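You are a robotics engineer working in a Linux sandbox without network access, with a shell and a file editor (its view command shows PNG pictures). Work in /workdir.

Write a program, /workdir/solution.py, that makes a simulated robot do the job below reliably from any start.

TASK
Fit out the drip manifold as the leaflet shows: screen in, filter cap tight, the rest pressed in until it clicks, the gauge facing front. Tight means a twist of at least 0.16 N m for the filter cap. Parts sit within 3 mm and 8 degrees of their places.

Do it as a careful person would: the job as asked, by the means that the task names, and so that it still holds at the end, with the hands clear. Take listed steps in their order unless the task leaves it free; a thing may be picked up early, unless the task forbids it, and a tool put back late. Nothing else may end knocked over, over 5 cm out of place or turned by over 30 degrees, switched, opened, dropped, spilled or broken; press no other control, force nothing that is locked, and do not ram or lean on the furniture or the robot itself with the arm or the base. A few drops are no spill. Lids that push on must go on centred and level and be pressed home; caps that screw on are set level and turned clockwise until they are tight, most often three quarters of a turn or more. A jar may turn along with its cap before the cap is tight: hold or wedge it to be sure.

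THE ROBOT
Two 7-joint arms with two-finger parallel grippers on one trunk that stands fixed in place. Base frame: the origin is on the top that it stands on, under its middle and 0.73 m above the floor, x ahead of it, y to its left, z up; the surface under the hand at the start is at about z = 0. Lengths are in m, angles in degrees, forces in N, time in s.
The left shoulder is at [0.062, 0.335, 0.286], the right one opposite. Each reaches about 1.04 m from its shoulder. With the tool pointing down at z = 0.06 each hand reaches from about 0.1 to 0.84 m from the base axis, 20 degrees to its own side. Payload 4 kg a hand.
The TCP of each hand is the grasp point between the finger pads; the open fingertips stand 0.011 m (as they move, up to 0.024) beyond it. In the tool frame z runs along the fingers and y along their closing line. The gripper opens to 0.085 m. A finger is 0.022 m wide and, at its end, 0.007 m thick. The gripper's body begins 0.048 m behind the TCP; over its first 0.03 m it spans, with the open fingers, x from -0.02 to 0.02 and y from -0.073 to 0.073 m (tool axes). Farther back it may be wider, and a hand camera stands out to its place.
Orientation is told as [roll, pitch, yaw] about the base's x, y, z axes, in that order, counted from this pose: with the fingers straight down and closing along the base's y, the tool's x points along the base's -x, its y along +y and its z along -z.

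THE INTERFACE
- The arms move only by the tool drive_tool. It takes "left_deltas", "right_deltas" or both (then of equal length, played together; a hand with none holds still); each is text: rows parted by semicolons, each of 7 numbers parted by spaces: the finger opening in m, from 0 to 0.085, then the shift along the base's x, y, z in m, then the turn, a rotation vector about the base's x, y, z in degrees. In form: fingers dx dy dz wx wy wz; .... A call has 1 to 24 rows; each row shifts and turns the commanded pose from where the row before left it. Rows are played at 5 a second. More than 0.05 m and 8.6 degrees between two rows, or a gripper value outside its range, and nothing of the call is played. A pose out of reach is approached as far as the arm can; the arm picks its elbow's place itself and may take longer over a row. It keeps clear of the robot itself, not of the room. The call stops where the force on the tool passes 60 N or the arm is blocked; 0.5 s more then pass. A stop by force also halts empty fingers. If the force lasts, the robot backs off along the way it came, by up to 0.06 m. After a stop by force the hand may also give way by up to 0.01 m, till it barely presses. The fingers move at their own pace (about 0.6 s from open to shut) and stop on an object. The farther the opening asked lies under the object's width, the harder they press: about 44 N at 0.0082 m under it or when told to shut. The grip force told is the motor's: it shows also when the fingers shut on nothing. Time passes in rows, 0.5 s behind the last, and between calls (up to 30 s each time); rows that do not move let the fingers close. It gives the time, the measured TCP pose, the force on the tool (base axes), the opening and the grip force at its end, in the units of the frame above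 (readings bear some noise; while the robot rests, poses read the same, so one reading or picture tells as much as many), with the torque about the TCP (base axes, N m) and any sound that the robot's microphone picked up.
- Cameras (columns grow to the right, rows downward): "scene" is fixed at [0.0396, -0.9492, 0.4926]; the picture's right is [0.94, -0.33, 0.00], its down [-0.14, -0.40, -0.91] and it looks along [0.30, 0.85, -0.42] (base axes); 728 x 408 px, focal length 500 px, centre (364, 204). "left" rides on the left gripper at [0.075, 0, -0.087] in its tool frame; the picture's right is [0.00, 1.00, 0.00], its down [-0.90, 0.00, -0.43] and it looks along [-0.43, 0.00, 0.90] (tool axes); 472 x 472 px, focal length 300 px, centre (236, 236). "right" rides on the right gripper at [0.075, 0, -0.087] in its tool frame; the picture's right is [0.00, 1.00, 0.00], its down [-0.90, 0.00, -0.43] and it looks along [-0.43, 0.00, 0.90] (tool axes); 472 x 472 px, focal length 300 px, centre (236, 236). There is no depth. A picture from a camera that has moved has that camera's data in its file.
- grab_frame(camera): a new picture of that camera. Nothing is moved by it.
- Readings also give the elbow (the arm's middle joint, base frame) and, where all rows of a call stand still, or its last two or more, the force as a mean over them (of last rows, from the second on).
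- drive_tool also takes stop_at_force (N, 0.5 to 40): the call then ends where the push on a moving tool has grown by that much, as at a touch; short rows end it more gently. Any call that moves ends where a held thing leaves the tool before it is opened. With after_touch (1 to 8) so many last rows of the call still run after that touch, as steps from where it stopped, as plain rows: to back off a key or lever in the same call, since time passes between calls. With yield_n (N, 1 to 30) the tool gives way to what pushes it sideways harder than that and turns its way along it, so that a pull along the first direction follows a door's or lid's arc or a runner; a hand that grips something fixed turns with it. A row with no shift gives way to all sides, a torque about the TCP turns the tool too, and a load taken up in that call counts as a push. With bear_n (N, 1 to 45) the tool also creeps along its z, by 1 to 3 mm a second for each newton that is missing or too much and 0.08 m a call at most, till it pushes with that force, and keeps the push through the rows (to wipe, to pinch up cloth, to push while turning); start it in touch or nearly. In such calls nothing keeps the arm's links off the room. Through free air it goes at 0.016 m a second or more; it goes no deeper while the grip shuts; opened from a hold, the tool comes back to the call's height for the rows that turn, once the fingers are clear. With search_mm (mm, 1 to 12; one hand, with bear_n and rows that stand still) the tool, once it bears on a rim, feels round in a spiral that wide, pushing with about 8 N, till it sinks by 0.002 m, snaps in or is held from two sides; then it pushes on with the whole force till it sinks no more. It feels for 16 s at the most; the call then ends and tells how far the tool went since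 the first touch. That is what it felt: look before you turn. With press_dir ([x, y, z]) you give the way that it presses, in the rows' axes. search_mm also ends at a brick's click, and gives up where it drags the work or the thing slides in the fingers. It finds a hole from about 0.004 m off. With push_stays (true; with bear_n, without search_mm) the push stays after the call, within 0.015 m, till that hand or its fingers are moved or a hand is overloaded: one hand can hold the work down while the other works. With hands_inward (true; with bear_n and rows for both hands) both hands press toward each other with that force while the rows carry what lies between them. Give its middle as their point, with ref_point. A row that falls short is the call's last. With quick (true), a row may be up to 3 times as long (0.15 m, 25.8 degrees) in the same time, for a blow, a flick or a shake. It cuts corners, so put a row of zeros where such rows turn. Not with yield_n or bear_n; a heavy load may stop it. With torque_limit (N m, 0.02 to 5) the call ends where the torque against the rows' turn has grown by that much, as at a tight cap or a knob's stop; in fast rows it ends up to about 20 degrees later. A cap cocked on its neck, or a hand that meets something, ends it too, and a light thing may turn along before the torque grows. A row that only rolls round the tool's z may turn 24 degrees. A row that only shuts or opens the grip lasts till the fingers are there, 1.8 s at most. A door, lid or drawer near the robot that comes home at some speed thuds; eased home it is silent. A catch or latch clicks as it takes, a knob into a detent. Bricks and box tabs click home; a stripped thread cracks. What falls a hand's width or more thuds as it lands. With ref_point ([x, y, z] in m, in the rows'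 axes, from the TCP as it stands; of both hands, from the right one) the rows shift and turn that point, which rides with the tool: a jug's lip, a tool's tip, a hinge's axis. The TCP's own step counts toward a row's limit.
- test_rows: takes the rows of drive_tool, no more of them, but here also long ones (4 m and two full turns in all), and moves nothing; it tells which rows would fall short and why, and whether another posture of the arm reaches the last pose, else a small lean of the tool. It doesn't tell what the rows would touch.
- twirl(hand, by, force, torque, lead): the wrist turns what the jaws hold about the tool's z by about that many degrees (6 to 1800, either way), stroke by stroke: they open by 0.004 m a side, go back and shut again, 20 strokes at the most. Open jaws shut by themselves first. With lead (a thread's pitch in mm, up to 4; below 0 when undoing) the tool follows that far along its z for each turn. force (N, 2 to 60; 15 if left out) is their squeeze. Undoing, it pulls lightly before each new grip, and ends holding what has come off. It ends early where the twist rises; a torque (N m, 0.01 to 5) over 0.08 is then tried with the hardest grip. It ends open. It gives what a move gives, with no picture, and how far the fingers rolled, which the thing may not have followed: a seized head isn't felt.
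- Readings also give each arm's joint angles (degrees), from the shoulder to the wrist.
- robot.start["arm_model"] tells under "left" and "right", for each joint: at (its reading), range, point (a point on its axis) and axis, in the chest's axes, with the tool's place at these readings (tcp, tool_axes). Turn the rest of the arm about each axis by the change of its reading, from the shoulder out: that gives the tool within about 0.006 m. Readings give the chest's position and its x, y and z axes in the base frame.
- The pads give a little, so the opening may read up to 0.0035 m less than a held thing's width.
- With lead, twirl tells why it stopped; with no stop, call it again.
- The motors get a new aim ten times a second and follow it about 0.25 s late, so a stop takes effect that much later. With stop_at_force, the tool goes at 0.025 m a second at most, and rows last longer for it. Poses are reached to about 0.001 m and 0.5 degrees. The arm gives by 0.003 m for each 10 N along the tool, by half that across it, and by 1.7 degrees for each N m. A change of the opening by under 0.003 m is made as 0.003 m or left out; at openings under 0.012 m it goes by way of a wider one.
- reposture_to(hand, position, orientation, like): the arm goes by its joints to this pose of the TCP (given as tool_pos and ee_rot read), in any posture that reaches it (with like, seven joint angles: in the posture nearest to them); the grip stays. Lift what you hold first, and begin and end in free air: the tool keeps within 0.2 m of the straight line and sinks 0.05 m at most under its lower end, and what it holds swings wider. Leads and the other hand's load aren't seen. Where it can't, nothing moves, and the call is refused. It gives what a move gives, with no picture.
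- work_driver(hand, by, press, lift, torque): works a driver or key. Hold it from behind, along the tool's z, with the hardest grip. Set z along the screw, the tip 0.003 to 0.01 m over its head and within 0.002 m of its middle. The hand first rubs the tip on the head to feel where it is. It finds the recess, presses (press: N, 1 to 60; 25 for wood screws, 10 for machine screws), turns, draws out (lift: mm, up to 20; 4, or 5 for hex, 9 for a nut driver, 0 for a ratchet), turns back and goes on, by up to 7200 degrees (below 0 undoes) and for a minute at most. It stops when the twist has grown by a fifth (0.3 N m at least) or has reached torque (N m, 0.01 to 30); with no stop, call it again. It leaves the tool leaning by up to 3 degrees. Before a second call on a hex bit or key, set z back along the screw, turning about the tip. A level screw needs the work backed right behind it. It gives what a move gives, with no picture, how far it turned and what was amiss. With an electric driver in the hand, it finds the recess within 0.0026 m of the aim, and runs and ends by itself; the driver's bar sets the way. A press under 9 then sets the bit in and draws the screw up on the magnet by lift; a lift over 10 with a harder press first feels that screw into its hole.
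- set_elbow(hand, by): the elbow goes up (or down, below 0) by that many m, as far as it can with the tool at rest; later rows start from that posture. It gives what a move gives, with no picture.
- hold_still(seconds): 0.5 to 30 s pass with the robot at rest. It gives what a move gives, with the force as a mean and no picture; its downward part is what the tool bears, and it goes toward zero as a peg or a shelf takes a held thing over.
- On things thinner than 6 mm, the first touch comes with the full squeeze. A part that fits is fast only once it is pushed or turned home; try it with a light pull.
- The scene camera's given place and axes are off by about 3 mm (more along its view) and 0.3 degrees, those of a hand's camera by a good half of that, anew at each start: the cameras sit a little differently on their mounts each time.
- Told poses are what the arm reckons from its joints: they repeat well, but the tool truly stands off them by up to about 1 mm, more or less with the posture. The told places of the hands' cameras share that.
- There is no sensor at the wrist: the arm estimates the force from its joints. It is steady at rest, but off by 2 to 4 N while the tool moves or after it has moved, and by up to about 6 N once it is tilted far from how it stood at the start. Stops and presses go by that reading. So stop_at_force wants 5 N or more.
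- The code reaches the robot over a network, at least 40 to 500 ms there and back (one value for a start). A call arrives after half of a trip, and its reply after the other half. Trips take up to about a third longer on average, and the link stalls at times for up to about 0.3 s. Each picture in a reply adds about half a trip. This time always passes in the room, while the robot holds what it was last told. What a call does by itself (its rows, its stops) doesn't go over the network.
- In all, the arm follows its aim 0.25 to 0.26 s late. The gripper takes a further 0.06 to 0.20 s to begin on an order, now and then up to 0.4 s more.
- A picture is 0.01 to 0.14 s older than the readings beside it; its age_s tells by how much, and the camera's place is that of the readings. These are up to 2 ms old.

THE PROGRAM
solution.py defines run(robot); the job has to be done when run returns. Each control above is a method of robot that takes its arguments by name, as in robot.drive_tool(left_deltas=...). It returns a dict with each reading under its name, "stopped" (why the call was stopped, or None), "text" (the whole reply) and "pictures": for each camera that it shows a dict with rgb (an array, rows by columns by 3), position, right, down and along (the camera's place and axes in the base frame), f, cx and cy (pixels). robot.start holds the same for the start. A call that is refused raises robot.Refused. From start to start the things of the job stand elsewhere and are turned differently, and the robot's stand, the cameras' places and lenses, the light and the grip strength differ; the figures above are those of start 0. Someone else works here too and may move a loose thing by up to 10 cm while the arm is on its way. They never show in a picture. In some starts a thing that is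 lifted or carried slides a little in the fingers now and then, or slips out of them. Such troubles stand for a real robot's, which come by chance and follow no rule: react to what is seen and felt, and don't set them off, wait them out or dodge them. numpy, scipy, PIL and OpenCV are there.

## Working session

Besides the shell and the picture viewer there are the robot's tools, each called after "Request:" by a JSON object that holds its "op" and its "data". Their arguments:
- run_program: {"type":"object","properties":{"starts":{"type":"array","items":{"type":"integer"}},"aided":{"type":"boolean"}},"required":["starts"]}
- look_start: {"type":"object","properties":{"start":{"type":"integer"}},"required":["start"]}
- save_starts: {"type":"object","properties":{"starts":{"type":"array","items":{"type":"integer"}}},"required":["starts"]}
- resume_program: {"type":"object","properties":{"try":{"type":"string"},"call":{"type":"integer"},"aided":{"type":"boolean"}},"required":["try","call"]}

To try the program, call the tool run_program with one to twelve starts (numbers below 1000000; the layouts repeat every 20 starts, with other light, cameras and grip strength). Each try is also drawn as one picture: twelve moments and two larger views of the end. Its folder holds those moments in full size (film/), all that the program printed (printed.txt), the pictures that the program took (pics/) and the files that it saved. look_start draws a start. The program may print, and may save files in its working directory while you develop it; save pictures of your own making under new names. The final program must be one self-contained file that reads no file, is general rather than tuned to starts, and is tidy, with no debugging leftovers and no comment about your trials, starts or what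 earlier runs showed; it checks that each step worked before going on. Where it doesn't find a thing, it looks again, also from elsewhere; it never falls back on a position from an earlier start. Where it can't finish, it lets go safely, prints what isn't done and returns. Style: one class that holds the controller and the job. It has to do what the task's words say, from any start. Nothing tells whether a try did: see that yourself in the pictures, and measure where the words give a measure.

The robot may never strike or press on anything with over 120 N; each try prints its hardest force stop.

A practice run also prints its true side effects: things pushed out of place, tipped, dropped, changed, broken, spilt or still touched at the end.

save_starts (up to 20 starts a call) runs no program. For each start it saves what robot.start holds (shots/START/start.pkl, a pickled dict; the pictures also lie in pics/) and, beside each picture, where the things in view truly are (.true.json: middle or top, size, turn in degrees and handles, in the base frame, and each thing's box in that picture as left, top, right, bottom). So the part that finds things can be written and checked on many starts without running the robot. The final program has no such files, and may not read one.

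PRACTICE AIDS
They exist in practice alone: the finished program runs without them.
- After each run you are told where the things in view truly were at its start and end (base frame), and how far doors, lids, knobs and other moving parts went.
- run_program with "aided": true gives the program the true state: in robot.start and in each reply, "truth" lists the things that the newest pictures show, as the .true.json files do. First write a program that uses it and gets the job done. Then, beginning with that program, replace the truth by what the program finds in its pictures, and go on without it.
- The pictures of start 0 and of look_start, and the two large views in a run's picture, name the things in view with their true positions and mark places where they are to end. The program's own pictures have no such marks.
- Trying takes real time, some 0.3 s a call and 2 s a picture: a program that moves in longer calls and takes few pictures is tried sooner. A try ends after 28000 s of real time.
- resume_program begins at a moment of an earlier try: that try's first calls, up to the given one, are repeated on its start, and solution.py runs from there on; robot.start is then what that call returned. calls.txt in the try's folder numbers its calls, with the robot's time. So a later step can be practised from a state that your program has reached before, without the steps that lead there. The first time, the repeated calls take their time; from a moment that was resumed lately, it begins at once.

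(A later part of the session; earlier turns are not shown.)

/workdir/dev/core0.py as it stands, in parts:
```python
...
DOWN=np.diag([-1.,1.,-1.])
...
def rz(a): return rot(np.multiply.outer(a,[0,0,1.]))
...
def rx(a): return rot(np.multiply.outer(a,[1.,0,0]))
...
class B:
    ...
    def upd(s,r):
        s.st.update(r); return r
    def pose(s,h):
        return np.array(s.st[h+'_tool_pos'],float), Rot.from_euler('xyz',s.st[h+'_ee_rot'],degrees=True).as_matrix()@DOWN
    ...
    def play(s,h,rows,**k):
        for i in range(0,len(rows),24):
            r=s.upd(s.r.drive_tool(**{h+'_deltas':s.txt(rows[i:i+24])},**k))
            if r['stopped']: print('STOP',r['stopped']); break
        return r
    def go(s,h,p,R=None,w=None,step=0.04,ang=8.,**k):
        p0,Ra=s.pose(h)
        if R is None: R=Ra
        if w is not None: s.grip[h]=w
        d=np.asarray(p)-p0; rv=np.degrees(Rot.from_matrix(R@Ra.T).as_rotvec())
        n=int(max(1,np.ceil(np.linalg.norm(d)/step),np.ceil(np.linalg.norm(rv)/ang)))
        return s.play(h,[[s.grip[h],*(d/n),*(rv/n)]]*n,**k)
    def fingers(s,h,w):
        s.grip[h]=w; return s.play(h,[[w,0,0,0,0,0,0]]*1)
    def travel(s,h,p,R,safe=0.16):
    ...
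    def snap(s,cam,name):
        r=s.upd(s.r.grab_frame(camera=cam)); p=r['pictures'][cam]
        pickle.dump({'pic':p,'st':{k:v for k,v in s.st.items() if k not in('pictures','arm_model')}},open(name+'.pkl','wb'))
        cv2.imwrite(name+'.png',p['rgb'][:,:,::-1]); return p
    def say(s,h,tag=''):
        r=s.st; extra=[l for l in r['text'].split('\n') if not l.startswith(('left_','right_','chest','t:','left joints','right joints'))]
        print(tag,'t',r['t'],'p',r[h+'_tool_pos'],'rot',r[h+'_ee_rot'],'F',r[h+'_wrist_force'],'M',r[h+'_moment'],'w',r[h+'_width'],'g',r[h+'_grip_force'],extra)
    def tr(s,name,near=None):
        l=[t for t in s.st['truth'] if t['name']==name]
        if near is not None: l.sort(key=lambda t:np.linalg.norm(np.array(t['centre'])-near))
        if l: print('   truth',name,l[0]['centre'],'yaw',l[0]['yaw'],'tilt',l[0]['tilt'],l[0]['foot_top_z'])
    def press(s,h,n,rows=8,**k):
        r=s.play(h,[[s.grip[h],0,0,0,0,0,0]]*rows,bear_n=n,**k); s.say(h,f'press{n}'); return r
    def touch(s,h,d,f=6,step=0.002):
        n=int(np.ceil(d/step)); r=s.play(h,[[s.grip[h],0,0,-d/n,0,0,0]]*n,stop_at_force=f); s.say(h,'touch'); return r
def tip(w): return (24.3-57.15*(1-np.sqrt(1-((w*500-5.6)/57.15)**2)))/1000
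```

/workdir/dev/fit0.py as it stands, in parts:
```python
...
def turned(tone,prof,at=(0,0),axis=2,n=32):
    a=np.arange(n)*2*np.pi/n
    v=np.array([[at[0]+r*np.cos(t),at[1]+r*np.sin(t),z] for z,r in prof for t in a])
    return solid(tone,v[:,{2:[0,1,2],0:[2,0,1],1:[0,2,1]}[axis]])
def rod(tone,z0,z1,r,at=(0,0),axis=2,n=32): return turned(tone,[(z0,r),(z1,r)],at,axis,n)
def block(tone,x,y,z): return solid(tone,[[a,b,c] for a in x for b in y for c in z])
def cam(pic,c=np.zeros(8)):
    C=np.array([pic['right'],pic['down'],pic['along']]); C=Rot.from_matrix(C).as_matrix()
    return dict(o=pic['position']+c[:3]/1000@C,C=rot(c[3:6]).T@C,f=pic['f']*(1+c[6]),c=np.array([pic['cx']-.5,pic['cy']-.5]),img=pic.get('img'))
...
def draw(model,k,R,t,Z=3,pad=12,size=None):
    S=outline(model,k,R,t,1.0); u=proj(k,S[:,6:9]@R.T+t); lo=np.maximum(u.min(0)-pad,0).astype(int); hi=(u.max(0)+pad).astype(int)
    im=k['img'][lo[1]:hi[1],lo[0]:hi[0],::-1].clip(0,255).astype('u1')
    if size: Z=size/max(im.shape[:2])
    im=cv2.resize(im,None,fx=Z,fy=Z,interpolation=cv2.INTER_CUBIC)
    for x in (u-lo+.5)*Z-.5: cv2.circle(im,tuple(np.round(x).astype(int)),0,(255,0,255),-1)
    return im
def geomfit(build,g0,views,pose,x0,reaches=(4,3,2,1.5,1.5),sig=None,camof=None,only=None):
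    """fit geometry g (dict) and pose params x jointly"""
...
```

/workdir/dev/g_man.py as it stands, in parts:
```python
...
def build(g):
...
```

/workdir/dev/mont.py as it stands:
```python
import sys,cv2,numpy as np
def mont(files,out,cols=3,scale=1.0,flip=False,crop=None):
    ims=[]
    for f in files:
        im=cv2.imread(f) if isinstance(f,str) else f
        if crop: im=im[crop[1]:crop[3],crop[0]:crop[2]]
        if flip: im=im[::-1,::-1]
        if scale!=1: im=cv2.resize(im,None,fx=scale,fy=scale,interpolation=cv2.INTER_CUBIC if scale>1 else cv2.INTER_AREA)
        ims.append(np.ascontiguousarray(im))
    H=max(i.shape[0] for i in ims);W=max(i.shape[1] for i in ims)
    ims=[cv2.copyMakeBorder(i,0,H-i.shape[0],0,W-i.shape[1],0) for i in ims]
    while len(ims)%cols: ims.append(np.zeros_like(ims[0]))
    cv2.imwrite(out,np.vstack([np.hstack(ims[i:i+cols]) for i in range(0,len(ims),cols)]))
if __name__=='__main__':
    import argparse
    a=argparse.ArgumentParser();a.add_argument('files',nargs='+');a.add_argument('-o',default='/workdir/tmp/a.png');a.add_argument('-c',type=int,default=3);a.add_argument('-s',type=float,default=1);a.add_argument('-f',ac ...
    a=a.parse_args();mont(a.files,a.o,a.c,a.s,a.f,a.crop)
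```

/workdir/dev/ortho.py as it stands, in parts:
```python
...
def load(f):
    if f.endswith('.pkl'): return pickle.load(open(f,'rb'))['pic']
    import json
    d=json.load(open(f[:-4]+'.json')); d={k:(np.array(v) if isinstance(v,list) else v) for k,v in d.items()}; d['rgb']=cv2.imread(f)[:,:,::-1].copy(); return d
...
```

Request:
{"op": "run_program", "data": {"starts": [16,0,6], "aided": true}}

```text
start 16: the program ran to its end; ended at 211 s after 19 calls; force stops 0; side effects: drip screen is still touched; picture: runs/010_start16/film.png
truly, at the start (base frame, m): drip manifold middle [0.325, 0.08, 0.043], turned -90.0 degrees; filter screen middle [0.395, 0.43, 0.04], turned -90.0 degrees; filter cap middle [0.285, 0.43, 0.025], turned -90.0 degrees; valve handle middle [0.215, 0.36, 0.017], turned -156.0 degrees; pressure gauge middle [0.395, 0.34, 0.045], turned -90.0 degrees; blue dripper middle [0.445, -0.232, 0.019], turned 56.0 degrees; green dripper middle [0.231, 0.01, 0.019], turned -11.0 degrees; black stopper middle [0.382, -0.329, 0.017], turned -15.0 degrees; yellow dripper middle [0.308, -0.257, 0.019], turned -20.0 degrees; yellow dripper middle [0.327, -0.312, 0.019], turned -26.0 degrees; blue dripper middle [0.275, -0.316, 0.03], turned -90.0 degrees; green dripper middle [0.479, -0.164, 0.019], turned 175.0 degrees; black stopper middle [0.24, -0.329, 0.017], turned -51.0 degrees; manifold leaflet middle [0.648, 0.08, 0.138], turned -90.0 degrees; manifold work board middle [0.375, 0.08, 0.012], turned -90.0 degrees; blue cloth middle [0.289, -0.439, 0.017], its own corners [[0.275, -0.434, 0.001], [0.342, -0.455, 0.001], [0.406, -0.406, 0.001], [0.214, -0.384, 0.001]], 28% lying open
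truly, at the end (base frame, m): drip manifold middle [0.325, 0.08, 0.043], turned -90.0 degrees; filter screen middle [0.396, 0.43, 0.04], turned -90.0 degrees; filter cap middle [0.285, 0.43, 0.025], turned -90.0 degrees; valve handle middle [0.215, 0.36, 0.017], turned -156.0 degrees; pressure gauge middle [0.395, 0.34, 0.045], turned -90.0 degrees; blue dripper middle [0.406, -0.344, 0.018], turned -27.0 degrees; green dripper middle [0.211, 0.036, 0.018], turned 70.0 degrees; black stopper middle [0.384, -0.33, 0.017], turned -24.0 degrees; yellow dripper middle [0.304, -0.234, 0.018], turned 58.0 degrees; yellow dripper middle [0.328, -0.311, 0.018], turned 43.0 degrees; blue dripper middle [0.275, -0.316, 0.03], turned -90.0 degrees; green dripper middle [0.538, -0.141, 0.018], turned 95.0 degrees; black stopper middle [0.242, -0.33, 0.017], turned -39.0 degrees; blue cloth middle [0.289, -0.439, 0.017], its own corners [[0.275, -0.434, 0.001], [0.342, -0.455, 0.001], [0.406, -0.406, 0.001], [0.214, -0.384, 0.001]], 28% lying open; manifold work board middle [0.375, 0.08, 0.012], turned -90.0 degrees; manifold leaflet middle [0.648, 0.08, 0.138], turned -90.0 degrees
right t 3.4 q [-31   8 -30 121 -20  54 103] [  -3    6  121   24   56 -108] sw 6 err [ 0.2 -0.4  0.1] 0.3
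left t 6.7 q [-16  17   2 117  -1  46 108] [ 17  17 117   0  46 107] sw -0 err [-0.7  0.4  0.6] 0.4
0 8 bl(445,-232,19 y56) gr(231,10,19 y-11) bl(382,-329,17 y-15) ye(308,-257,19 y-20) ye(327,-312,19 y-26) bl(275,-316,30 y-90) gr(479,-164,19 y175) bl(240,-329,17 y-51)
1 10 bl(460,-241,19 y-28) gr(236,26,19 y70) bl(384,-330,17 y-24) ye(316,-242,19 y59) ye(327,-312,19 y46) bl(275,-316,30 y-90) gr(479,-147,19 y95) bl(242,-330,17 y-39)
g 12 bl(460,-245,19 y-28) gr(233,30,19 y70) bl(384,-330,17 y-24) ye(314,-238,19 y59) ye(327,-312,19 y46) bl(275,-316,30 y-90) gr(482,-145,19 y95) bl(242,-330,17 y-39)
g 14 bl(458,-248,19 y-28) gr(229,31,19 y70) bl(384,-330,17 y-24) ye(310,-236,19 y59) ye(327,-312,19 y46) bl(275,-316,30 y-90) gr(486,-144,19 y95) bl(242,-330,17 y-39)
g 16 bl(456,-252,19 y-28) gr(226,32,19 y70) bl(384,-330,17 y-24) ye(307,-234,19 y59) ye(327,-312,19 y46) bl(275,-316,30 y-90) gr(490,-144,19 y95) bl(242,-330,17 y-39)
g 27 bl(447,-269,19 y-28) gr(211,36,18 y70) bl(384,-330,17 y-24) ye(305,-233,19 y59) ye(327,-312,19 y46) bl(275,-316,30 y-90) gr(510,-142,19 y95) bl(242,-330,17 y-39)
g 57 bl(421,-319,19 y-28) gr(211,36,18 y70) bl(384,-330,17 y-24) ye(304,-234,18 y58) ye(328,-311,19 y45) bl(275,-316,30 y-90) gr(538,-141,18 y95) bl(242,-330,17 y-39)
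g 88 bl(406,-344,18 y-27) gr(211,36,18 y70) bl(384,-330,17 y-24) ye(304,-234,18 y58) ye(328,-311,18 y43) bl(275,-316,30 y-90) gr(538,-141,18 y95) bl(242,-330,17 y-39)
g 119 bl(406,-344,18 y-27) gr(211,36,18 y70) bl(384,-330,17 y-24) ye(304,-234,18 y58) ye(328,-311,18 y43) bl(275,-316,30 y-90) gr(538,-141,18 y95) bl(242,-330,17 y-39)
g 150 bl(406,-344,18 y-27) gr(211,36,18 y70) bl(384,-330,17 y-24) ye(304,-234,18 y58) ye(328,-311,18 y43) bl(275,-316,30 y-90) gr(538,-141,18 y95) bl(242,-330,17 y-39)
g 180 bl(406,-344,18 y-27) gr(211,36,18 y70) bl(384,-330,17 y-24) ye(304,-234,18 y58) ye(328,-311,18 y43) bl(275,-316,30 y-90) gr(538,-141,18 y95) bl(242,-330,17 y-39)
g 211 bl(406,-344,18 y-27) gr(211,36,18 y70) bl(384,-330,17 y-24) ye(304,-234,18 y58) ye(328,-311,18 y43) bl(275,-316,30 y-90) gr(538,-141,18 y95) bl(242,-330,17 y-39)

start 0: the program ran to its end; ended at 216 s after 20 calls; force stops 0; side effects: drip screen is still touched; picture: runs/010_start0/film.png
truly, at the start (base frame, m): drip manifold middle [0.325, -0.07, 0.043], turned -90.0 degrees; filter screen middle [0.395, 0.28, 0.04], turned -90.0 degrees; filter cap middle [0.285, 0.28, 0.025], turned -90.0 degrees; valve handle middle [0.187, 0.251, 0.009], turned 144.0 degrees; pressure gauge middle [0.405, 0.236, 0.018], turned -118.0 degrees; blue dripper middle [0.318, -0.391, 0.019], turned -40.0 degrees; green dripper middle [0.188, -0.249, 0.009], turned -139.0 degrees; black stopper middle [0.45, -0.308, 0.017], turned 8.0 degrees; yellow dripper middle [0.314, -0.328, 0.019], turned 179.0 degrees; yellow dripper middle [0.404, -0.309, 0.019], turned 64.0 degrees; blue dripper middle [0.239, -0.474, 0.019], turned -146.0 degrees; green dripper middle [0.471, -0.357, 0.019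], turned -78.0 degrees; black stopper middle [0.168, -0.196, 0.008], turned 132.0 degrees; manifold leaflet middle [0.654, -0.094, 0.138], turned -91.0 degrees; manifold work board middle [0.375, -0.07, 0.012], turned -90.0 degrees; blue cloth middle [0.289, -0.589, 0.017], its own corners [[0.275, -0.584, 0.001], [0.342, -0.605, 0.001], [0.406, -0.556, 0.001], [0.214, -0.534, 0.001]], 28% lying open
truly, at the end (base frame, m): drip manifold middle [0.325, -0.07, 0.043], turned -90.0 degrees; filter screen middle [0.395, 0.28, 0.04], turned -90.0 degrees; filter cap middle [0.285, 0.28, 0.025], turned -90.0 degrees; valve handle middle [0.186, 0.251, 0.009], turned 143.0 degrees; pressure gauge middle [0.405, 0.236, 0.018], turned -118.0 degrees; blue dripper middle [0.301, -0.367, 0.018], turned 38.0 degrees; green dripper middle [0.188, -0.249, 0.009], turned -139.0 degrees; black stopper middle [0.452, -0.307, 0.017], turned 12.0 degrees; yellow dripper middle [0.324, -0.349, 0.018], turned -105.0 degrees; yellow dripper middle [0.38, -0.465, 0.018], turned -15.0 degrees; blue dripper middle [0.254, -0.488, 0.018], turned -74.0 degrees; green dripper middle [0.436, 0.029, 0.019], turned 8.0 degrees; black stopper middle [0.168, -0.196, 0.008], turned 132.0 degrees; blue cloth middle [0.289, -0.589, 0.017], its own corners [[0.275, -0.584, 0.001], [0.342, -0.605, 0.001], [0.406, -0.556, 0.001], [0.214, -0.534, 0.001]], 28% lying open; manifold work board middle [0.375, -0.07, 0.012], turned -90.0 degrees; manifold leaflet middle [0.654, -0.094, 0.138], turned -91.0 degrees
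right t 9.1 q [-37  12  -9 114 -17  64 127] [ -29   12  115   19   65 -129] sw 3 err [ 0.5  0.1 -0.3] 0.3
left t 12.3 q [ 10  16   3 119  -1  45  83] [ -8  16 119   0  45  82] sw -0 err [-0.5  0.8  0.5] 0.3
0 14 bl(318,-391,19 y-40) gr(188,-249,9 y-139) bl(450,-308,17 y8) ye(314,-328,19 y179) ye(404,-309,19 y64) bl(239,-474,19 y-146) gr(471,-357,19 y-78) bl(168,-196,8 y132)
1 15 bl(323,-386,19 y42) gr(188,-249,9 y-139) bl(452,-307,17 y12) ye(312,-336,19 y-104) ye(411,-311,19 y-16) bl(242,-482,19 y-74) gr(477,-356,19 y8) bl(168,-196,8 y132)
g 17 bl(309,-394,19 y-138) gr(188,-249,9 y-139) bl(452,-307,17 y12) ye(313,-348,19 y-104) ye(422,-318,19 y-15) bl(248,-492,19 y-74) gr(490,-351,19 y8) bl(168,-196,8 y132)
g 19 bl(307,-392,19 y-138) gr(188,-249,9 y-139) bl(452,-307,17 y12) ye(316,-348,19 y-104) ye(421,-322,19 y-15) bl(252,-490,19 y-74) gr(489,-347,19 y8) bl(168,-196,8 y132)
g 21 bl(304,-389,19 y-138) gr(188,-249,9 y-139) bl(452,-307,17 y12) ye(320,-349,19 y-104) ye(420,-325,19 y-15) bl(253,-487,19 y-74) gr(489,-343,19 y8) bl(168,-196,8 y132)
g 31 bl(302,-366,19 y42) gr(188,-249,9 y-139) bl(452,-307,17 y12) ye(324,-349,18 y-105) ye(414,-345,19 y-16) bl(254,-488,18 y-74) gr(486,-323,19 y8) bl(168,-196,8 y132)
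g 62 bl(302,-366,19 y41) gr(188,-249,9 y-139) bl(452,-307,17 y12) ye(324,-349,18 y-105) ye(398,-402,19 y-15) bl(254,-488,18 y-74) gr(477,-264,19 y8) bl(168,-196,8 y132)
g 93 bl(301,-367,19 y40) gr(188,-249,9 y-139) bl(452,-307,17 y12) ye(324,-349,18 y-105) ye(382,-459,19 y-15) bl(254,-488,18 y-74) gr(469,-206,19 y8) bl(168,-196,8 y132)
g 123 bl(301,-367,18 y38) gr(188,-249,9 y-139) bl(452,-307,17 y12) ye(324,-349,18 y-105) ye(380,-465,18 y-15) bl(254,-488,18 y-74) gr(461,-147,19 y8) bl(168,-196,8 y132)
g 154 bl(301,-367,18 y38) gr(188,-249,9 y-139) bl(452,-307,17 y12) ye(324,-349,18 y-105) ye(380,-465,18 y-15) bl(254,-488,18 y-74) gr(452,-89,19 y8) bl(168,-196,8 y132)
g 185 bl(301,-367,18 y38) gr(188,-249,9 y-139) bl(452,-307,17 y12) ye(324,-349,18 y-105) ye(380,-465,18 y-15) bl(254,-488,18 y-74) gr(444,-30,19 y8) bl(168,-196,8 y132)
g 215 bl(301,-367,18 y38) gr(188,-249,9 y-139) bl(452,-307,17 y12) ye(324,-349,18 y-105) ye(380,-465,18 y-15) bl(254,-488,18 y-74) gr(436,29,19 y8) bl(168,-196,8 y132)

start 6: the program ran to its end; ended at 214 s after 20 calls; force stops 0; side effects: drip screen is still touched; picture: runs/010_start6/film.png
truly, at the start (base frame, m): drip manifold middle [0.325, 0.13, 0.043], turned -90.0 degrees; filter screen middle [0.382, 0.467, 0.04], turned -179.0 degrees; filter cap middle [0.285, 0.48, 0.025], turned -90.0 degrees; valve handle middle [0.234, 0.341, 0.017], turned 79.0 degrees; pressure gauge middle [0.395, 0.39, 0.045], turned -90.0 degrees; blue dripper middle [0.391, -0.131, 0.018], turned 45.0 degrees; green dripper middle [0.225, 0.096, 0.018], turned 70.0 degrees; black stopper middle [0.414, -0.19, 0.017], turned 40.0 degrees; yellow dripper middle [0.179, -0.012, 0.01], turned -176.0 degrees; yellow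 dripper middle [0.422, -0.264, 0.019], turned 168.0 degrees; blue dripper middle [0.228, -0.055, 0.018], turned 1.0 degrees; green dripper middle [0.48, -0.148, 0.018], turned 37.0 degrees; black stopper middle [0.229, -0.002, 0.017], turned -36.0 degrees; manifold leaflet middle [0.654, 0.123, 0.138], turned -90.0 degrees; manifold work board middle [0.375, 0.13, 0.012], turned -90.0 degrees
truly, at the end (base frame, m): drip manifold middle [0.325, 0.13, 0.043], turned -90.0 degrees; filter screen middle [0.381, 0.467, 0.04], turned -178.0 degrees; filter cap middle [0.285, 0.48, 0.025], turned -90.0 degrees; valve handle middle [0.234, 0.341, 0.017], turned 79.0 degrees; pressure gauge middle [0.395, 0.39, 0.045], turned -90.0 degrees; blue dripper middle [0.391, -0.131, 0.018], turned 45.0 degrees; green dripper middle [0.225, 0.096, 0.018], turned 70.0 degrees; black stopper middle [0.414, -0.19, 0.017], turned 40.0 degrees; yellow dripper middle [0.179, -0.012, 0.01], turned -176.0 degrees; yellow dripper middle [0.499, 0.099, 0.019], turned 168.0 degrees; blue dripper middle [0.228, -0.055, 0.018], turned 1.0 degrees; green dripper middle [0.48, -0.148, 0.018], turned 37.0 degrees; black stopper middle [0.229, -0.002, 0.017], turned -36.0 degrees; blue cloth middle [0.289, -0.389, 0.017], its own corners [[0.275, -0.384, 0.001], [0.342, -0.405, 0.001], [0.406, -0.356, 0.001], [0.214, -0.334, 0.001]], 28% lying open; manifold work board middle [0.375, 0.13, 0.012], turned -90.0 degrees; manifold leaflet middle [0.654, 0.123, 0.138], turned -90.0 degrees
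right t 3.4 q [-11   8 -19 121 -23  51  96] [  7   7 121  25  53 -99] sw 4 err [ 0.3  0.1 -0.4] 0.2
left t 12.3 q [-22  17   1 117   0  46 113] [ 23  17 117   0  46 113] sw -1 err [ 0.  -0.3 -0.4] 0.2
0 13 bl(391,-131,18 y45) gr(225,96,18 y70) bl(414,-190,17 y40) ye(179,-12,10 y-176) ye(422,-264,19 y168) bl(228,-55,18 y1) gr(480,-148,18 y37) bl(229,-2,17 y-36)
1 15 bl(391,-131,18 y45) gr(225,96,18 y70) bl(414,-190,17 y40) ye(179,-12,10 y-176) ye(423,-263,19 y168) bl(228,-55,18 y1) gr(480,-148,18 y37) bl(229,-2,17 y-36)
g 16 bl(391,-131,18 y45) gr(225,96,18 y70) bl(414,-190,17 y40) ye(179,-12,10 y-176) ye(423,-259,19 y168) bl(228,-55,18 y1) gr(480,-148,18 y37) bl(229,-2,17 y-36)
g 18 bl(391,-131,18 y45) gr(225,96,18 y70) bl(414,-190,17 y40) ye(179,-12,10 y-176) ye(424,-256,19 y168) bl(228,-55,18 y1) gr(480,-148,18 y37) bl(229,-2,17 y-36)
g 20 bl(391,-131,18 y45) gr(225,96,18 y70) bl(414,-190,17 y40) ye(179,-12,10 y-176) ye(425,-253,19 y168) bl(228,-55,18 y1) gr(480,-148,18 y37) bl(229,-2,17 y-36)
g 30 bl(391,-131,18 y45) gr(225,96,18 y70) bl(414,-190,17 y40) ye(179,-12,10 y-176) ye(429,-234,19 y168) bl(228,-55,18 y1) gr(480,-148,18 y37) bl(229,-2,17 y-36)
g 61 bl(391,-131,18 y45) gr(225,96,18 y70) bl(414,-190,17 y40) ye(179,-12,10 y-176) ye(440,-179,19 y168) bl(228,-55,18 y1) gr(480,-148,18 y37) bl(229,-2,17 y-36)
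g 91 bl(391,-131,18 y45) gr(225,96,18 y70) bl(414,-190,17 y40) ye(179,-12,10 y-176) ye(452,-123,19 y168) bl(228,-55,18 y1) gr(480,-148,18 y37) bl(229,-2,17 y-36)
g 122 bl(391,-131,18 y45) gr(225,96,18 y70) bl(414,-190,17 y40) ye(179,-12,10 y-176) ye(464,-68,19 y168) bl(228,-55,18 y1) gr(480,-148,18 y37) bl(229,-2,17 y-36)
g 152 bl(391,-131,18 y45) gr(225,96,18 y70) bl(414,-190,17 y40) ye(179,-12,10 y-176) ye(476,-12,19 y168) bl(228,-55,18 y1) gr(480,-148,18 y37) bl(229,-2,17 y-36)
g 183 bl(391,-131,18 y45) gr(225,96,18 y70) bl(414,-190,17 y40) ye(179,-12,10 y-176) ye(488,43,19 y168) bl(228,-55,18 y1) gr(480,-148,18 y37) bl(229,-2,17 y-36)
g 214 bl(391,-131,18 y45) gr(225,96,18 y70) bl(414,-190,17 y40) ye(179,-12,10 y-176) ye(499,99,19 y168) bl(228,-55,18 y1) gr(480,-148,18 y37) bl(229,-2,17 y-36)
```

```bash
cd /workdir; for d in runs/01[012]*; do echo $d; grep -v '^left\|^right' $d/printed.txt | sed -n '1,3p;5,12p'; done; python3 dev/mont.py runs/010*/r[0134].png runs/011*/r[0134].png -c 4 -f -s 0.75
```

```text
runs/010_start0
0 14 bl(318,-391,19 y-40) gr(188,-249,9 y-139) bl(450,-308,17 y8) ye(314,-328,19 y179) ye(404,-309,19 y64) bl(239,-474,19 y-146) gr(471,-357,19 y-78) bl(168,-196,8 y132)
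1 15 bl(323,-386,19 y42) gr(188,-249,9 y-139) bl(452,-307,17 y12) ye(312,-336,19 y-104) ye(411,-311,19 y-16) bl(242,-482,19 y-74) gr(477,-356,19 y8) bl(168,-196,8 y132)
g 17 bl(309,-394,19 y-138) gr(188,-249,9 y-139) bl(452,-307,17 y12) ye(313,-348,19 y-104) ye(422,-318,19 y-15) bl(248,-492,19 y-74) gr(490,-351,19 y8) bl(168,-196,8 y132)
g 21 bl(304,-389,19 y-138) gr(188,-249,9 y-139) bl(452,-307,17 y12) ye(320,-349,19 y-104) ye(420,-325,19 y-15) bl(253,-487,19 y-74) gr(489,-343,19 y8) bl(168,-196,8 y132)
g 31 bl(302,-366,19 y42) gr(188,-249,9 y-139) bl(452,-307,17 y12) ye(324,-349,18 y-105) ye(414,-345,19 y-16) bl(254,-488,18 y-74) gr(486,-323,19 y8) bl(168,-196,8 y132)
g 62 bl(302,-366,19 y41) gr(188,-249,9 y-139) bl(452,-307,17 y12) ye(324,-349,18 y-105) ye(398,-402,19 y-15) bl(254,-488,18 y-74) gr(477,-264,19 y8) bl(168,-196,8 y132)
g 93 bl(301,-367,19 y40) gr(188,-249,9 y-139) bl(452,-307,17 y12) ye(324,-349,18 y-105) ye(382,-459,19 y-15) bl(254,-488,18 y-74) gr(469,-206,19 y8) bl(168,-196,8 y132)
g 123 bl(301,-367,18 y38) gr(188,-249,9 y-139) bl(452,-307,17 y12) ye(324,-349,18 y-105) ye(380,-465,18 y-15) bl(254,-488,18 y-74) gr(461,-147,19 y8) bl(168,-196,8 y132)
g 154 bl(301,-367,18 y38) gr(188,-249,9 y-139) bl(452,-307,17 y12) ye(324,-349,18 y-105) ye(380,-465,18 y-15) bl(254,-488,18 y-74) gr(452,-89,19 y8) bl(168,-196,8 y132)
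g 185 bl(301,-367,18 y38) gr(188,-249,9 y-139) bl(452,-307,17 y12) ye(324,-349,18 y-105) ye(380,-465,18 y-15) bl(254,-488,18 y-74) gr(444,-30,19 y8) bl(168,-196,8 y132)
g 215 bl(301,-367,18 y38) gr(188,-249,9 y-139) bl(452,-307,17 y12) ye(324,-349,18 y-105) ye(380,-465,18 y-15) bl(254,-488,18 y-74) gr(436,29,19 y8) bl(168,-196,8 y132)
runs/010_start16
0 8 bl(445,-232,19 y56) gr(231,10,19 y-11) bl(382,-329,17 y-15) ye(308,-257,19 y-20) ye(327,-312,19 y-26) bl(275,-316,30 y-90) gr(479,-164,19 y175) bl(240,-329,17 y-51)
1 10 bl(460,-241,19 y-28) gr(236,26,19 y70) bl(384,-330,17 y-24) ye(316,-242,19 y59) ye(327,-312,19 y46) bl(275,-316,30 y-90) gr(479,-147,19 y95) bl(242,-330,17 y-39)
g 12 bl(460,-245,19 y-28) gr(233,30,19 y70) bl(384,-330,17 y-24) ye(314,-238,19 y59) ye(327,-312,19 y46) bl(275,-316,30 y-90) gr(482,-145,19 y95) bl(242,-330,17 y-39)
g 16 bl(456,-252,19 y-28) gr(226,32,19 y70) bl(384,-330,17 y-24) ye(307,-234,19 y59) ye(327,-312,19 y46) bl(275,-316,30 y-90) gr(490,-144,19 y95) bl(242,-330,17 y-39)
g 27 bl(447,-269,19 y-28) gr(211,36,18 y70) bl(384,-330,17 y-24) ye(305,-233,19 y59) ye(327,-312,19 y46) bl(275,-316,30 y-90) gr(510,-142,19 y95) bl(242,-330,17 y-39)
g 57 bl(421,-319,19 y-28) gr(211,36,18 y70) bl(384,-330,17 y-24) ye(304,-234,18 y58) ye(328,-311,19 y45) bl(275,-316,30 y-90) gr(538,-141,18 y95) bl(242,-330,17 y-39)
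g 88 bl(406,-344,18 y-27) gr(211,36,18 y70) bl(384,-330,17 y-24) ye(304,-234,18 y58) ye(328,-311,18 y43) bl(275,-316,30 y-90) gr(538,-141,18 y95) bl(242,-330,17 y-39)
g 119 bl(406,-344,18 y-27) gr(211,36,18 y70) bl(384,-330,17 y-24) ye(304,-234,18 y58) ye(328,-311,18 y43) bl(275,-316,30 y-90) gr(538,-141,18 y95) bl(242,-330,17 y-39)
g 150 bl(406,-344,18 y-27) gr(211,36,18 y70) bl(384,-330,17 y-24) ye(304,-234,18 y58) ye(328,-311,18 y43) bl(275,-316,30 y-90) gr(538,-141,18 y95) bl(242,-330,17 y-39)
g 180 bl(406,-344,18 y-27) gr(211,36,18 y70) bl(384,-330,17 y-24) ye(304,-234,18 y58) ye(328,-311,18 y43) bl(275,-316,30 y-90) gr(538,-141,18 y95) bl(242,-330,17 y-39)
g 211 bl(406,-344,18 y-27) gr(211,36,18 y70) bl(384,-330,17 y-24) ye(304,-234,18 y58) ye(328,-311,18 y43) bl(275,-316,30 y-90) gr(538,-141,18 y95) bl(242,-330,17 y-39)
runs/010_start6
0 13 bl(391,-131,18 y45) gr(225,96,18 y70) bl(414,-190,17 y40) ye(179,-12,10 y-176) ye(422,-264,19 y168) bl(228,-55,18 y1) gr(480,-148,18 y37) bl(229,-2,17 y-36)
1 15 bl(391,-131,18 y45) gr(225,96,18 y70) bl(414,-190,17 y40) ye(179,-12,10 y-176) ye(423,-263,19 y168) bl(228,-55,18 y1) gr(480,-148,18 y37) bl(229,-2,17 y-36)
g 16 bl(391,-131,18 y45) gr(225,96,18 y70) bl(414,-190,17 y40) ye(179,-12,10 y-176) ye(423,-259,19 y168) bl(228,-55,18 y1) gr(480,-148,18 y37) bl(229,-2,17 y-36)
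g 20 bl(391,-131,18 y45) gr(225,96,18 y70) bl(414,-190,17 y40) ye(179,-12,10 y-176) ye(425,-253,19 y168) bl(228,-55,18 y1) gr(480,-148,18 y37) bl(229,-2,17 y-36)
g 30 bl(391,-131,18 y45) gr(225,96,18 y70) bl(414,-190,17 y40) ye(179,-12,10 y-176) ye(429,-234,19 y168) bl(228,-55,18 y1) gr(480,-148,18 y37) bl(229,-2,17 y-36)
g 61 bl(391,-131,18 y45) gr(225,96,18 y70) bl(414,-190,17 y40) ye(179,-12,10 y-176) ye(440,-179,19 y168) bl(228,-55,18 y1) gr(480,-148,18 y37) bl(229,-2,17 y-36)
g 91 bl(391,-131,18 y45) gr(225,96,18 y70) bl(414,-190,17 y40) ye(179,-12,10 y-176) ye(452,-123,19 y168) bl(228,-55,18 y1) gr(480,-148,18 y37) bl(229,-2,17 y-36)
g 122 bl(391,-131,18 y45) gr(225,96,18 y70) bl(414,-190,17 y40) ye(179,-12,10 y-176) ye(464,-68,19 y168) bl(228,-55,18 y1) gr(480,-148,18 y37) bl(229,-2,17 y-36)
g 152 bl(391,-131,18 y45) gr(225,96,18 y70) bl(414,-190,17 y40) ye(179,-12,10 y-176) ye(476,-12,19 y168) bl(228,-55,18 y1) gr(480,-148,18 y37) bl(229,-2,17 y-36)
g 183 bl(391,-131,18 y45) gr(225,96,18 y70) bl(414,-190,17 y40) ye(179,-12,10 y-176) ye(488,43,19 y168) bl(228,-55,18 y1) gr(480,-148,18 y37) bl(229,-2,17 y-36)
g 214 bl(391,-131,18 y45) gr(225,96,18 y70) bl(414,-190,17 y40) ye(179,-12,10 y-176) ye(499,99,19 y168) bl(228,-55,18 y1) gr(480,-148,18 y37) bl(229,-2,17 y-36)[ WARN:0@0.083] global loadsave.cpp:275 findDecoder imread_('runs/011*/r[0134].png'): can't open/read file: check file path/integrity
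Traceback (most recent call last):
  File "/workdir/dev/mont.py", line 17, in <module>
    a=a.parse_args();mont(a.files,a.o,a.c,a.s,a.f,a.crop)
                     ~~~~^^^^^^^^^^^^^^^^^^^^^^^^^^^^^^^^
  File "/workdir/dev/mont.py", line 7, in mont
    if flip: im=im[::-1,::-1]
                ~~^^^^^^^^^^^
TypeError: 'NoneType' object is not subscriptable
```

```bash
cd /workdir
tail -4 runs/008_start16/calls.txt; stat -c '%y %n' runs/010_start*/{solution.py,film.png}; cat dev/core0.py > solution.py; cat >> solution.py <<'E'
def run(robot):
    b=B(robot); h='left'
    b.info=lambda *a:0
    M=lambda u,v,z: np.array([0.3255+v/1000,0.08-u/1000,z/1000])
    b.upd(robot.twirl(hand=h,by=720,force=20,torque=0.25,lead=2.5)); b.say(h,'twirl');  b.tr('filter cap'); b.tr('drip manifold')
    b.grip[h]=0.075
    b.go(h,M(-78,0,170))
    R=rz(90)@DOWN; b.grip[h]=0.06
    b.travel(h,[0.395,0.34,0.16],rz(90)@DOWN); b.snap(h,'g0'); b.fingers(h,0.035); b.go(h,[0.395,0.34,0.077-0.03+tip(0.018)]); b.fingers(h,0.008); b.say(h,'grip')
    b.go(h,[0.395,0.34,0.18]); b.snap(h,'g_held'); b.tr('pressure gauge')
    b.travel(h,M(-12,0,160),R,0.18); b.go(h,M(-12,0,130)); b.snap(h,'g_over'); b.tr('pressure gauge'); b.touch(h,0.025); b.tr('pressure gauge'); b.snap(h,'g_t')
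    for n in (10,20,30,45):
        b.press(h,n); b.tr('pressure gauge')
        if 'click' in b.st['text']: break
    b.snap(h,'g_in')
    b.fingers(h,0.035); b.go(h,M(-12,0,190)); b.tr('pressure gauge')
    b.travel(h,[0.3,0.6,0.25],rz(180)@DOWN)
    h='right'; R=rz(-180)@DOWN; b.grip[h]=0.035
    b.travel(h,[0.275,-0.316,0.16],R); b.snap(h,'d0');  b.go(h,[0.275,-0.316,0.026+tip(0.019)]); b.fingers(h,0.01); b.say(h,'grip')
    b.go(h,[0.275,-0.316,0.13]); b.snap(h,'d_held'); b.tr('blue dripper',b.pose(h)[0])
    b.travel(h,M(62,-35,130),rz(-90)@DOWN,0.13);  b.go(h,M(62,-35,108)); b.snap(h,'d_over'); b.tr('blue dripper',b.pose(h)[0]); b.touch(h,0.025); b.tr('blue dripper',b.pose(h)[0]); b.snap(h,'d_t')
    for n in (10,20,30,45):
        b.press(h,n); b.tr('blue dripper',b.pose(h)[0])
        if 'click' in b.st['text']: break
    b.snap(h,'d_in')
    b.fingers(h,0.03); b.go(h,M(62,-35,150)); b.snap(h,'d_left'); b.tr('blue dripper',b.pose(h)[0])
E
sed -i "s/print('STOP',r\['stopped'\]); break/break/; s/extra=\[l for l/extra=[l[:70] for l/" dev/core0.py solution.py
```

```text
24 35.4 s drive_tool
25 35.6 s grab_frame
26 87.1 s twirl
27 87.3 s grab_frame
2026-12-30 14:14:51.334487478 +0000 runs/010_start0/solution.py
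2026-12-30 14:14:51.216786995 +0000 runs/010_start16/solution.py
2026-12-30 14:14:51.242071333 +0000 runs/010_start6/solution.py
1970-01-01 00:00:00.000000000 +0000 runs/010_start0/film.png
1970-01-01 00:00:00.000000000 +0000 runs/010_start16/film.png
1970-01-01 00:00:00.000000000 +0000 runs/010_start6/film.png
```

Request:
{"op": "resume_program", "data": {"try": "008_start16", "call": 27, "aided": true}}

```text
start 16: the program ran to its end; ended at 190 s after 41 calls; force stops 0; side effects: none; picture: runs/011_start16/film.png
truly, at the start (base frame, m): drip manifold middle [0.325, 0.08, 0.043], turned -90.0 degrees; filter screen middle [0.395, 0.43, 0.04], turned -90.0 degrees; filter cap middle [0.285, 0.43, 0.025], turned -90.0 degrees; valve handle middle [0.215, 0.36, 0.017], turned -156.0 degrees; pressure gauge middle [0.395, 0.34, 0.045], turned -90.0 degrees; blue dripper middle [0.445, -0.232, 0.019], turned 56.0 degrees; green dripper middle [0.231, 0.01, 0.019], turned -11.0 degrees; black stopper middle [0.382, -0.329, 0.017], turned -15.0 degrees; yellow dripper middle [0.308, -0.257, 0.019], turned -20.0 degrees; yellow dripper middle [0.327, -0.312, 0.019], turned -26.0 degrees; blue dripper middle [0.275, -0.316, 0.03], turned -90.0 degrees; green dripper middle [0.479, -0.164, 0.019], turned 175.0 degrees; black stopper middle [0.24, -0.329, 0.017], turned -51.0 degrees; manifold leaflet middle [0.648, 0.08, 0.138], turned -90.0 degrees; manifold work board middle [0.375, 0.08, 0.012], turned -90.0 degrees; blue cloth middle [0.289, -0.439, 0.017], its own corners [[0.275, -0.434, 0.001], [0.342, -0.455, 0.001], [0.406, -0.406, 0.001], [0.214, -0.384, 0.001]], 28% lying open
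truly, at the end (base frame, m): drip manifold middle [0.326, 0.08, 0.043], turned -90.0 degrees; filter cap middle [0.326, 0.158, 0.083], turned 49.0 degrees; valve handle middle [0.215, 0.36, 0.017], turned -156.0 degrees; pressure gauge middle [0.326, 0.092, 0.088], turned -90.0 degrees; blue dripper middle [0.407, -0.344, 0.018], turned -27.0 degrees; green dripper middle [0.211, 0.036, 0.018], turned 70.0 degrees; black stopper middle [0.384, -0.33, 0.017], turned -24.0 degrees; yellow dripper middle [0.304, -0.234, 0.018], turned 58.0 degrees; yellow dripper middle [0.328, -0.311, 0.018], turned 43.0 degrees; blue dripper middle [0.275, -0.316, 0.03], turned -90.0 degrees; black stopper middle [0.242, -0.33, 0.017], turned -39.0 degrees; manifold work board middle [0.375, 0.08, 0.012], turned -90.0 degrees; manifold leaflet middle [0.648, 0.08, 0.138], turned -90.0 degrees
w 0.0179 g 33.1 ['stopped in row 10 (left hand): the force on the tool changed by as muc']
   truth pressure gauge [0.326, 0.092, 0.089] yaw -90.0 tilt 0 [0.057, 0.121]
press10 t 145.6 p [0.3258, 0.0918, 0.1152] rot [0.1, -0.2, 89.8] F [-0.7, 2.6, 11.5] M [0.34, 0.19, -0.03] w 0.0179 g 32.9 []
   truth pressure gauge [0.326, 0.092, 0.089] yaw -90.0 tilt 0 [0.057, 0.121]
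press20 t 147.9 p [0.3258, 0.0919, 0.1151] rot [0.0, -0.2, 89.8] F [-2.1, 2.7, 21.2] M [0.38, 0.26, -0.04] w 0.0179 g 33.0 []
   truth pressure gauge [0.326, 0.092, 0.089] yaw -90.0 tilt 0 [0.057, 0.121]
press30 t 150.2 p [0.3253, 0.0924, 0.1136] rot [-0.1, -0.2, 89.7] F [-3.6, 6.0, 28.5] M [0.31, 0.27, -0.02] w 0.0179 g 33.4 ['heard: snap']
   truth pressure gauge [0.326, 0.092, 0.088] yaw -90.0 tilt 0 [0.056, 0.12]
press45 t 152.5 p [0.3256, 0.0895, 0.0949] rot [0.0, 0.2, 90.0] F [-7.4, 1.3, 31.4] M [0.37, 0.28, -0.04] w 0.0175 g 32.7 []
   truth pressure gauge [0.326, 0.092, 0.088] yaw -90.0 tilt 0 [0.056, 0.12]
   truth pressure gauge [0.326, 0.092, 0.088] yaw -90.0 tilt 0 [0.056, 0.12]
grip t 167.8 p [0.2757, -0.316, 0.0717] rot [0.0, -0.1, -180.0] F [0.1, -0.7, 0.8] M [0.05, 0.05, 0.09] w 0.0092 g 0.0 []
   truth blue dripper [0.275, -0.316, 0.03] yaw -90.0 tilt 0 [0.013, 0.047]
   truth blue dripper [0.275, -0.316, 0.03] yaw -90.0 tilt 0 [0.013, 0.047]
touch t 176.8 p [0.2902, 0.0183, 0.0912] rot [-0.1, 0.0, -90.1] F [0.6, -0.3, 1.7] M [0.04, 0.11, 0.07] w 0.0092 g 0.0 ['stopped in row 12 (right hand): the force on the tool changed by as mu']
   truth blue dripper [0.275, -0.316, 0.03] yaw -90.0 tilt 0 [0.013, 0.047]
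press10 t 179.4 p [0.2904, 0.0183, 0.0911] rot [0.0, 0.0, -90.1] F [-0.1, -2.4, 10.2] M [0.0, 0.11, 0.06] w 0.0092 g 0.2 []
   truth blue dripper [0.275, -0.316, 0.03] yaw -90.0 tilt 0 [0.013, 0.047]
press20 t 181.7 p [0.2905, 0.0184, 0.0911] rot [0.0, -0.1, -90.1] F [-0.8, -4.9, 19.3] M [-0.03, 0.17, 0.09] w 0.0096 g 0.2 []
   truth blue dripper [0.275, -0.316, 0.03] yaw -90.0 tilt 0 [0.013, 0.047]
press30 t 184.0 p [0.2906, 0.0184, 0.0911] rot [0.0, -0.1, -90.0] F [-1.4, -6.9, 28.6] M [-0.12, 0.24, 0.09] w 0.0096 g 0.8 []
   truth blue dripper [0.275, -0.316, 0.03] yaw -90.0 tilt 0 [0.013, 0.047]
press45 t 186.3 p [0.2905, 0.0185, 0.091] rot [0.1, -0.1, -90.0] F [-2.3, -10.5, 44.6] M [-0.23, 0.34, 0.07] w 0.01 g 1.4 []
   truth blue dripper [0.275, -0.316, 0.03] yaw -90.0 tilt 0 [0.013, 0.047]
   truth blue dripper [0.275, -0.316, 0.03] yaw -90.0 tilt 0 [0.013, 0.047]
```

```bash
cd /workdir; head -8 runs/011_start16/printed.txt; cd runs/011_start16;  python3 ../../dev/mont.py g_held.png g_over.png g_in.png d0.png ../008_start16/{screen_held,screen_in,cap_held,cap_on}.png -c 4 -f -s 1.2 --crop 86 150 386 440
```

```text
twirl t 127.7 p [0.3254, 0.158, 0.1009] rot [-0.2, 0.6, 64.9] F [0.7, 0.0, 0.0] M [-0.09, 0.06, -0.16] w 0.0744 g 0.2 ['fingers rolled: 350.0', 'strokes: 4', 'stopped: the twist at the wrist rose to the torque asked for']
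   truth filter cap [0.326, 0.158, 0.083] yaw 49.0 tilt 0 [0.067, 0.099]
   truth drip manifold [0.326, 0.08, 0.043] yaw -90.0 tilt 0 [0.009, 0.077]
grip t 134.8 p [0.3948, 0.3398, 0.071] rot [0.1, 0.0, 89.8] F [0.3, 0.9, -0.3] M [-0.19, 0.01, -0.13] w 0.0179 g 32.9 []
   truth pressure gauge [0.395, 0.34, 0.154] yaw -90.0 tilt 0 [0.122, 0.186]
   truth pressure gauge [0.326, 0.091, 0.105] yaw -90.0 tilt 0 [0.073, 0.137]
touch t 142.9 p [0.3256, 0.092, 0.1153] rot [0.1, -0.1, 89.8] F [1.2, -0.3, 1.5] M [0.29, 0.17, -0.04] w 0.0179 g 33.1 ['stopped in row 10 (left hand): the force on the tool changed by as muc']
   truth pressure gauge [0.326, 0.092, 0.089] yaw -90.0 tilt 0 [0.057, 0.121]
```

View /workdir/tmp/a.png

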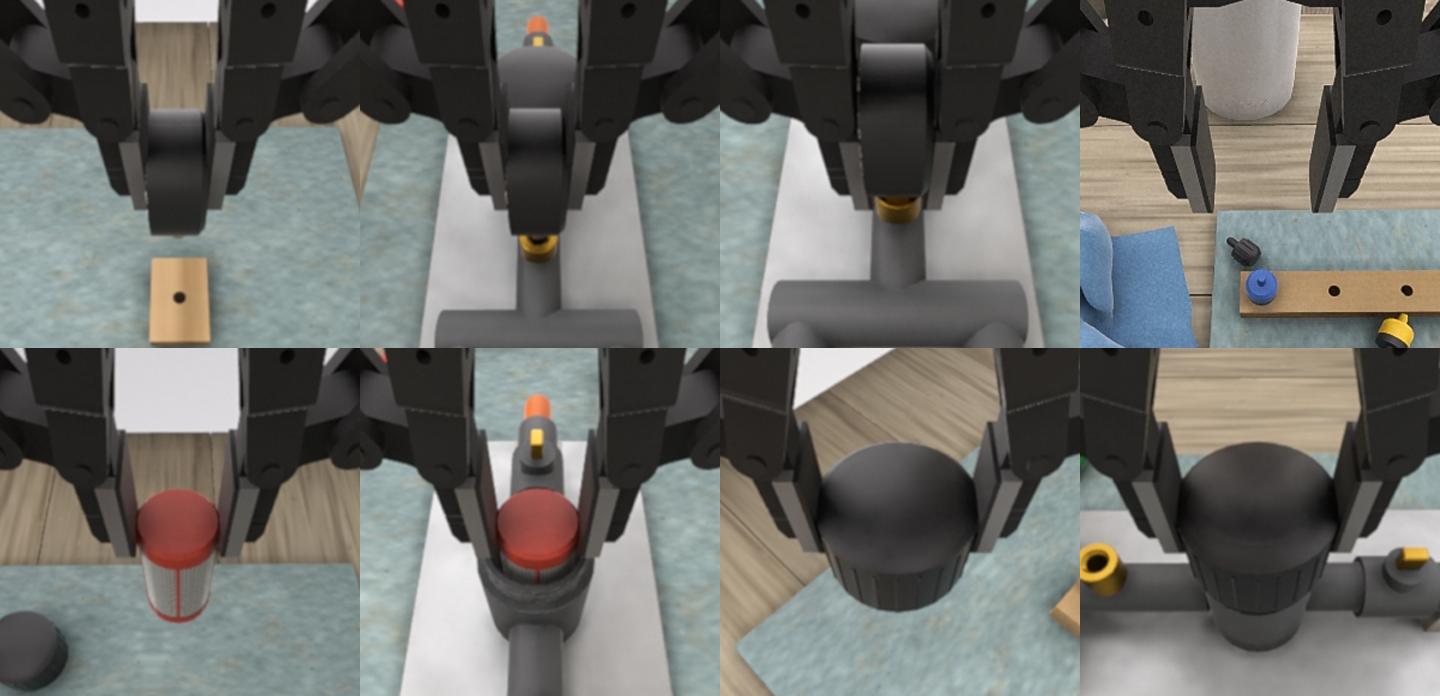

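```bash
cd /workdir
cat > dev/g_parts.py <<'E'
from fit0 import *
def L(f):
    v=load(f); v['img']=v['rgb'].astype('f4'); return v
D='/workdir/runs/005_start12/'
out=[]
def run(build,g,V,c,yaw,extra=np.eye(3)):
    n=len(V)
    pose=lambda i,x:(rz(x[3])@rx(90.+x[4])@extra,np.array(c)+(x[:3]+x[5+3*i:8+3*i])/1000)
    camof=lambda i,x:cam(V[i])
    x0=np.r_[0,0,0,yaw,0,np.zeros(3*n)]
    _,x=geomfit(lambda _:build(g),{},V,pose,x0,(7,5,3),np.r_[2,2,.3,5,1,np.tile([1,1,.01],n)],camof)
    g,x=geomfit(build,g,V,pose,x,(3,2,2,1.5),np.r_[2,2,.3,5,1,np.tile([1,1,.01],n)],camof); print(x.round(1))
    for i in range(n): out.append(draw(build(g),camof(i,x),*pose(i,x),size=340,pad=8))
V=[L(D+f'drip{i}.pkl') for i in range(4)]
run(lambda g:[turned('black',[(-17,g['t']),(-15,g['b']),(g['z1'],g['b'])]),rod('black',g['z1'],g['z2'],g['r1']),turned('blue',[(g['z2'],g['r2']),(g['z3']-2,g['r2']),(g['z3'],g['r3'])]),turned('blue',[(g['z3'],g['n0']),(g['z4'],g['n1'])])],dict(t=1.7,b=2.6,z1=-6,z2=0,r1=9.5,r2=9.5,z3=11,r3=7.5,n0=2.7,n1=2,z4=17),V,[0.431,-0.21,0.0185],178)
run(lambda g:[turned('black',[(-12.5,g['t']),(-10.5,g['b']),(g['z1'],g['b'])]),turned('black',[(g['z1'],g['r1']),(g['z3']-2,g['r1']),(g['z3'],g['r3'])])],dict(t=1.7,b=2.6,z1=-1.5,r1=8,z3=12.5,r3=6.5),V,[0.465,-0.269,0.017],90)
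V=[L(D+f'handle{i}.pkl') for i in (1,3,5)]
run(lambda g:[block('red',(-g['hx'],g['hx']),(-7.5,7.5),(-10,g['z1'])),block('red',(-g['hx'],g['hx']),(-g['hy'],g['hy']),(g['z1'],g['z2'])),block('red',(-g['wx'],g['wx']),(-g['wy'],g['wy']),(g['w0'],g['w1'])),block('hole',(-g['sx'],g['sx']),(-g['sy'],g['sy']),(-10.1,-10))],dict(hx=8.5,z1=2,hy=7,z2=9,wx=26,wy=3,w0=-5,w1=10,sx=5.5,sy=3.8),V,[0.21,0.288,0.0165],-88)
V=[L(D+'gauge2.pkl')]
run(lambda g:[rod('black',-9,9,21,(0,11),1),rod('brass',g['n0'],g['n1'],g['nr'],n=12),rod('brass',-20,-9,g['kr'],n=12),turned('brass',[(-32,g['t']),(-30,g['b']),(-20,g['b'])])],dict(n0=-20,n1=-14,nr=7,kr=4,t=2.5,b=3.7),V,[0.449,0.287,0.018],163,rz(180.))
mont(out,'/workdir/tmp/a.png',4)
E
cd dev; python3 g_parts.py
```

```text
rms 0.469 {}
rms 0.2 {'t': 1.76, 'b': 2.84, 'z1': -7.06, 'z2': -1.91, 'r1': 9.32, 'r2': 9.64, 'z3': 9.4, 'r3': 7.74, 'n0': 2.49, 'n1': 1.89, 'z4': 17.27}
[ 1.000e+00  4.000e-01 -4.000e-01  1.782e+02 -1.000e+00  1.000e-01
  2.000e-01  0.000e+00 -4.000e-01  2.000e-01 -0.000e+00  1.000e-01
  1.000e-01 -0.000e+00  4.000e-01 -4.000e-01 -0.000e+00]
rms 0.495 {}
rms 0.313 {'t': 1.83, 'b': 2.89, 'z1': -2.33, 'r1': 8.09, 'z3': 12.46, 'r3': 6.38}
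[ 0.7 -0.5  0.1 90.   0.2 -0.1  0.3  0.  -0.1 -0.3  0.  -0.8  0.3 -0.
  1.2 -0.3  0. ]
rms 0.576 {}
rms 0.294 {'hx': 8.74, 'z1': 2.0, 'hy': 7.06, 'z2': 7.73, 'wx': 26.05, 'wy': 2.01, 'w0': -6.55, 'w1': 10.31, 'sx': 5.37, 'sy': 3.08}
[  1.5  -0.1  -1.  -87.7   2.9   0.5   0.6  -0.    0.   -0.2  -0.   -0.1
  -0.3  -0. ]
rms 0.504 {}
rms 0.338 {'n0': -19.19, 'n1': -15.94, 'nr': 7.61, 'kr': 3.74, 't': 1.22, 'b': 3.79}
[ 8.000e-01  6.000e-01 -5.000e-01  1.634e+02  2.800e+00  2.000e-01
  1.000e-01 -0.000e+00]
```

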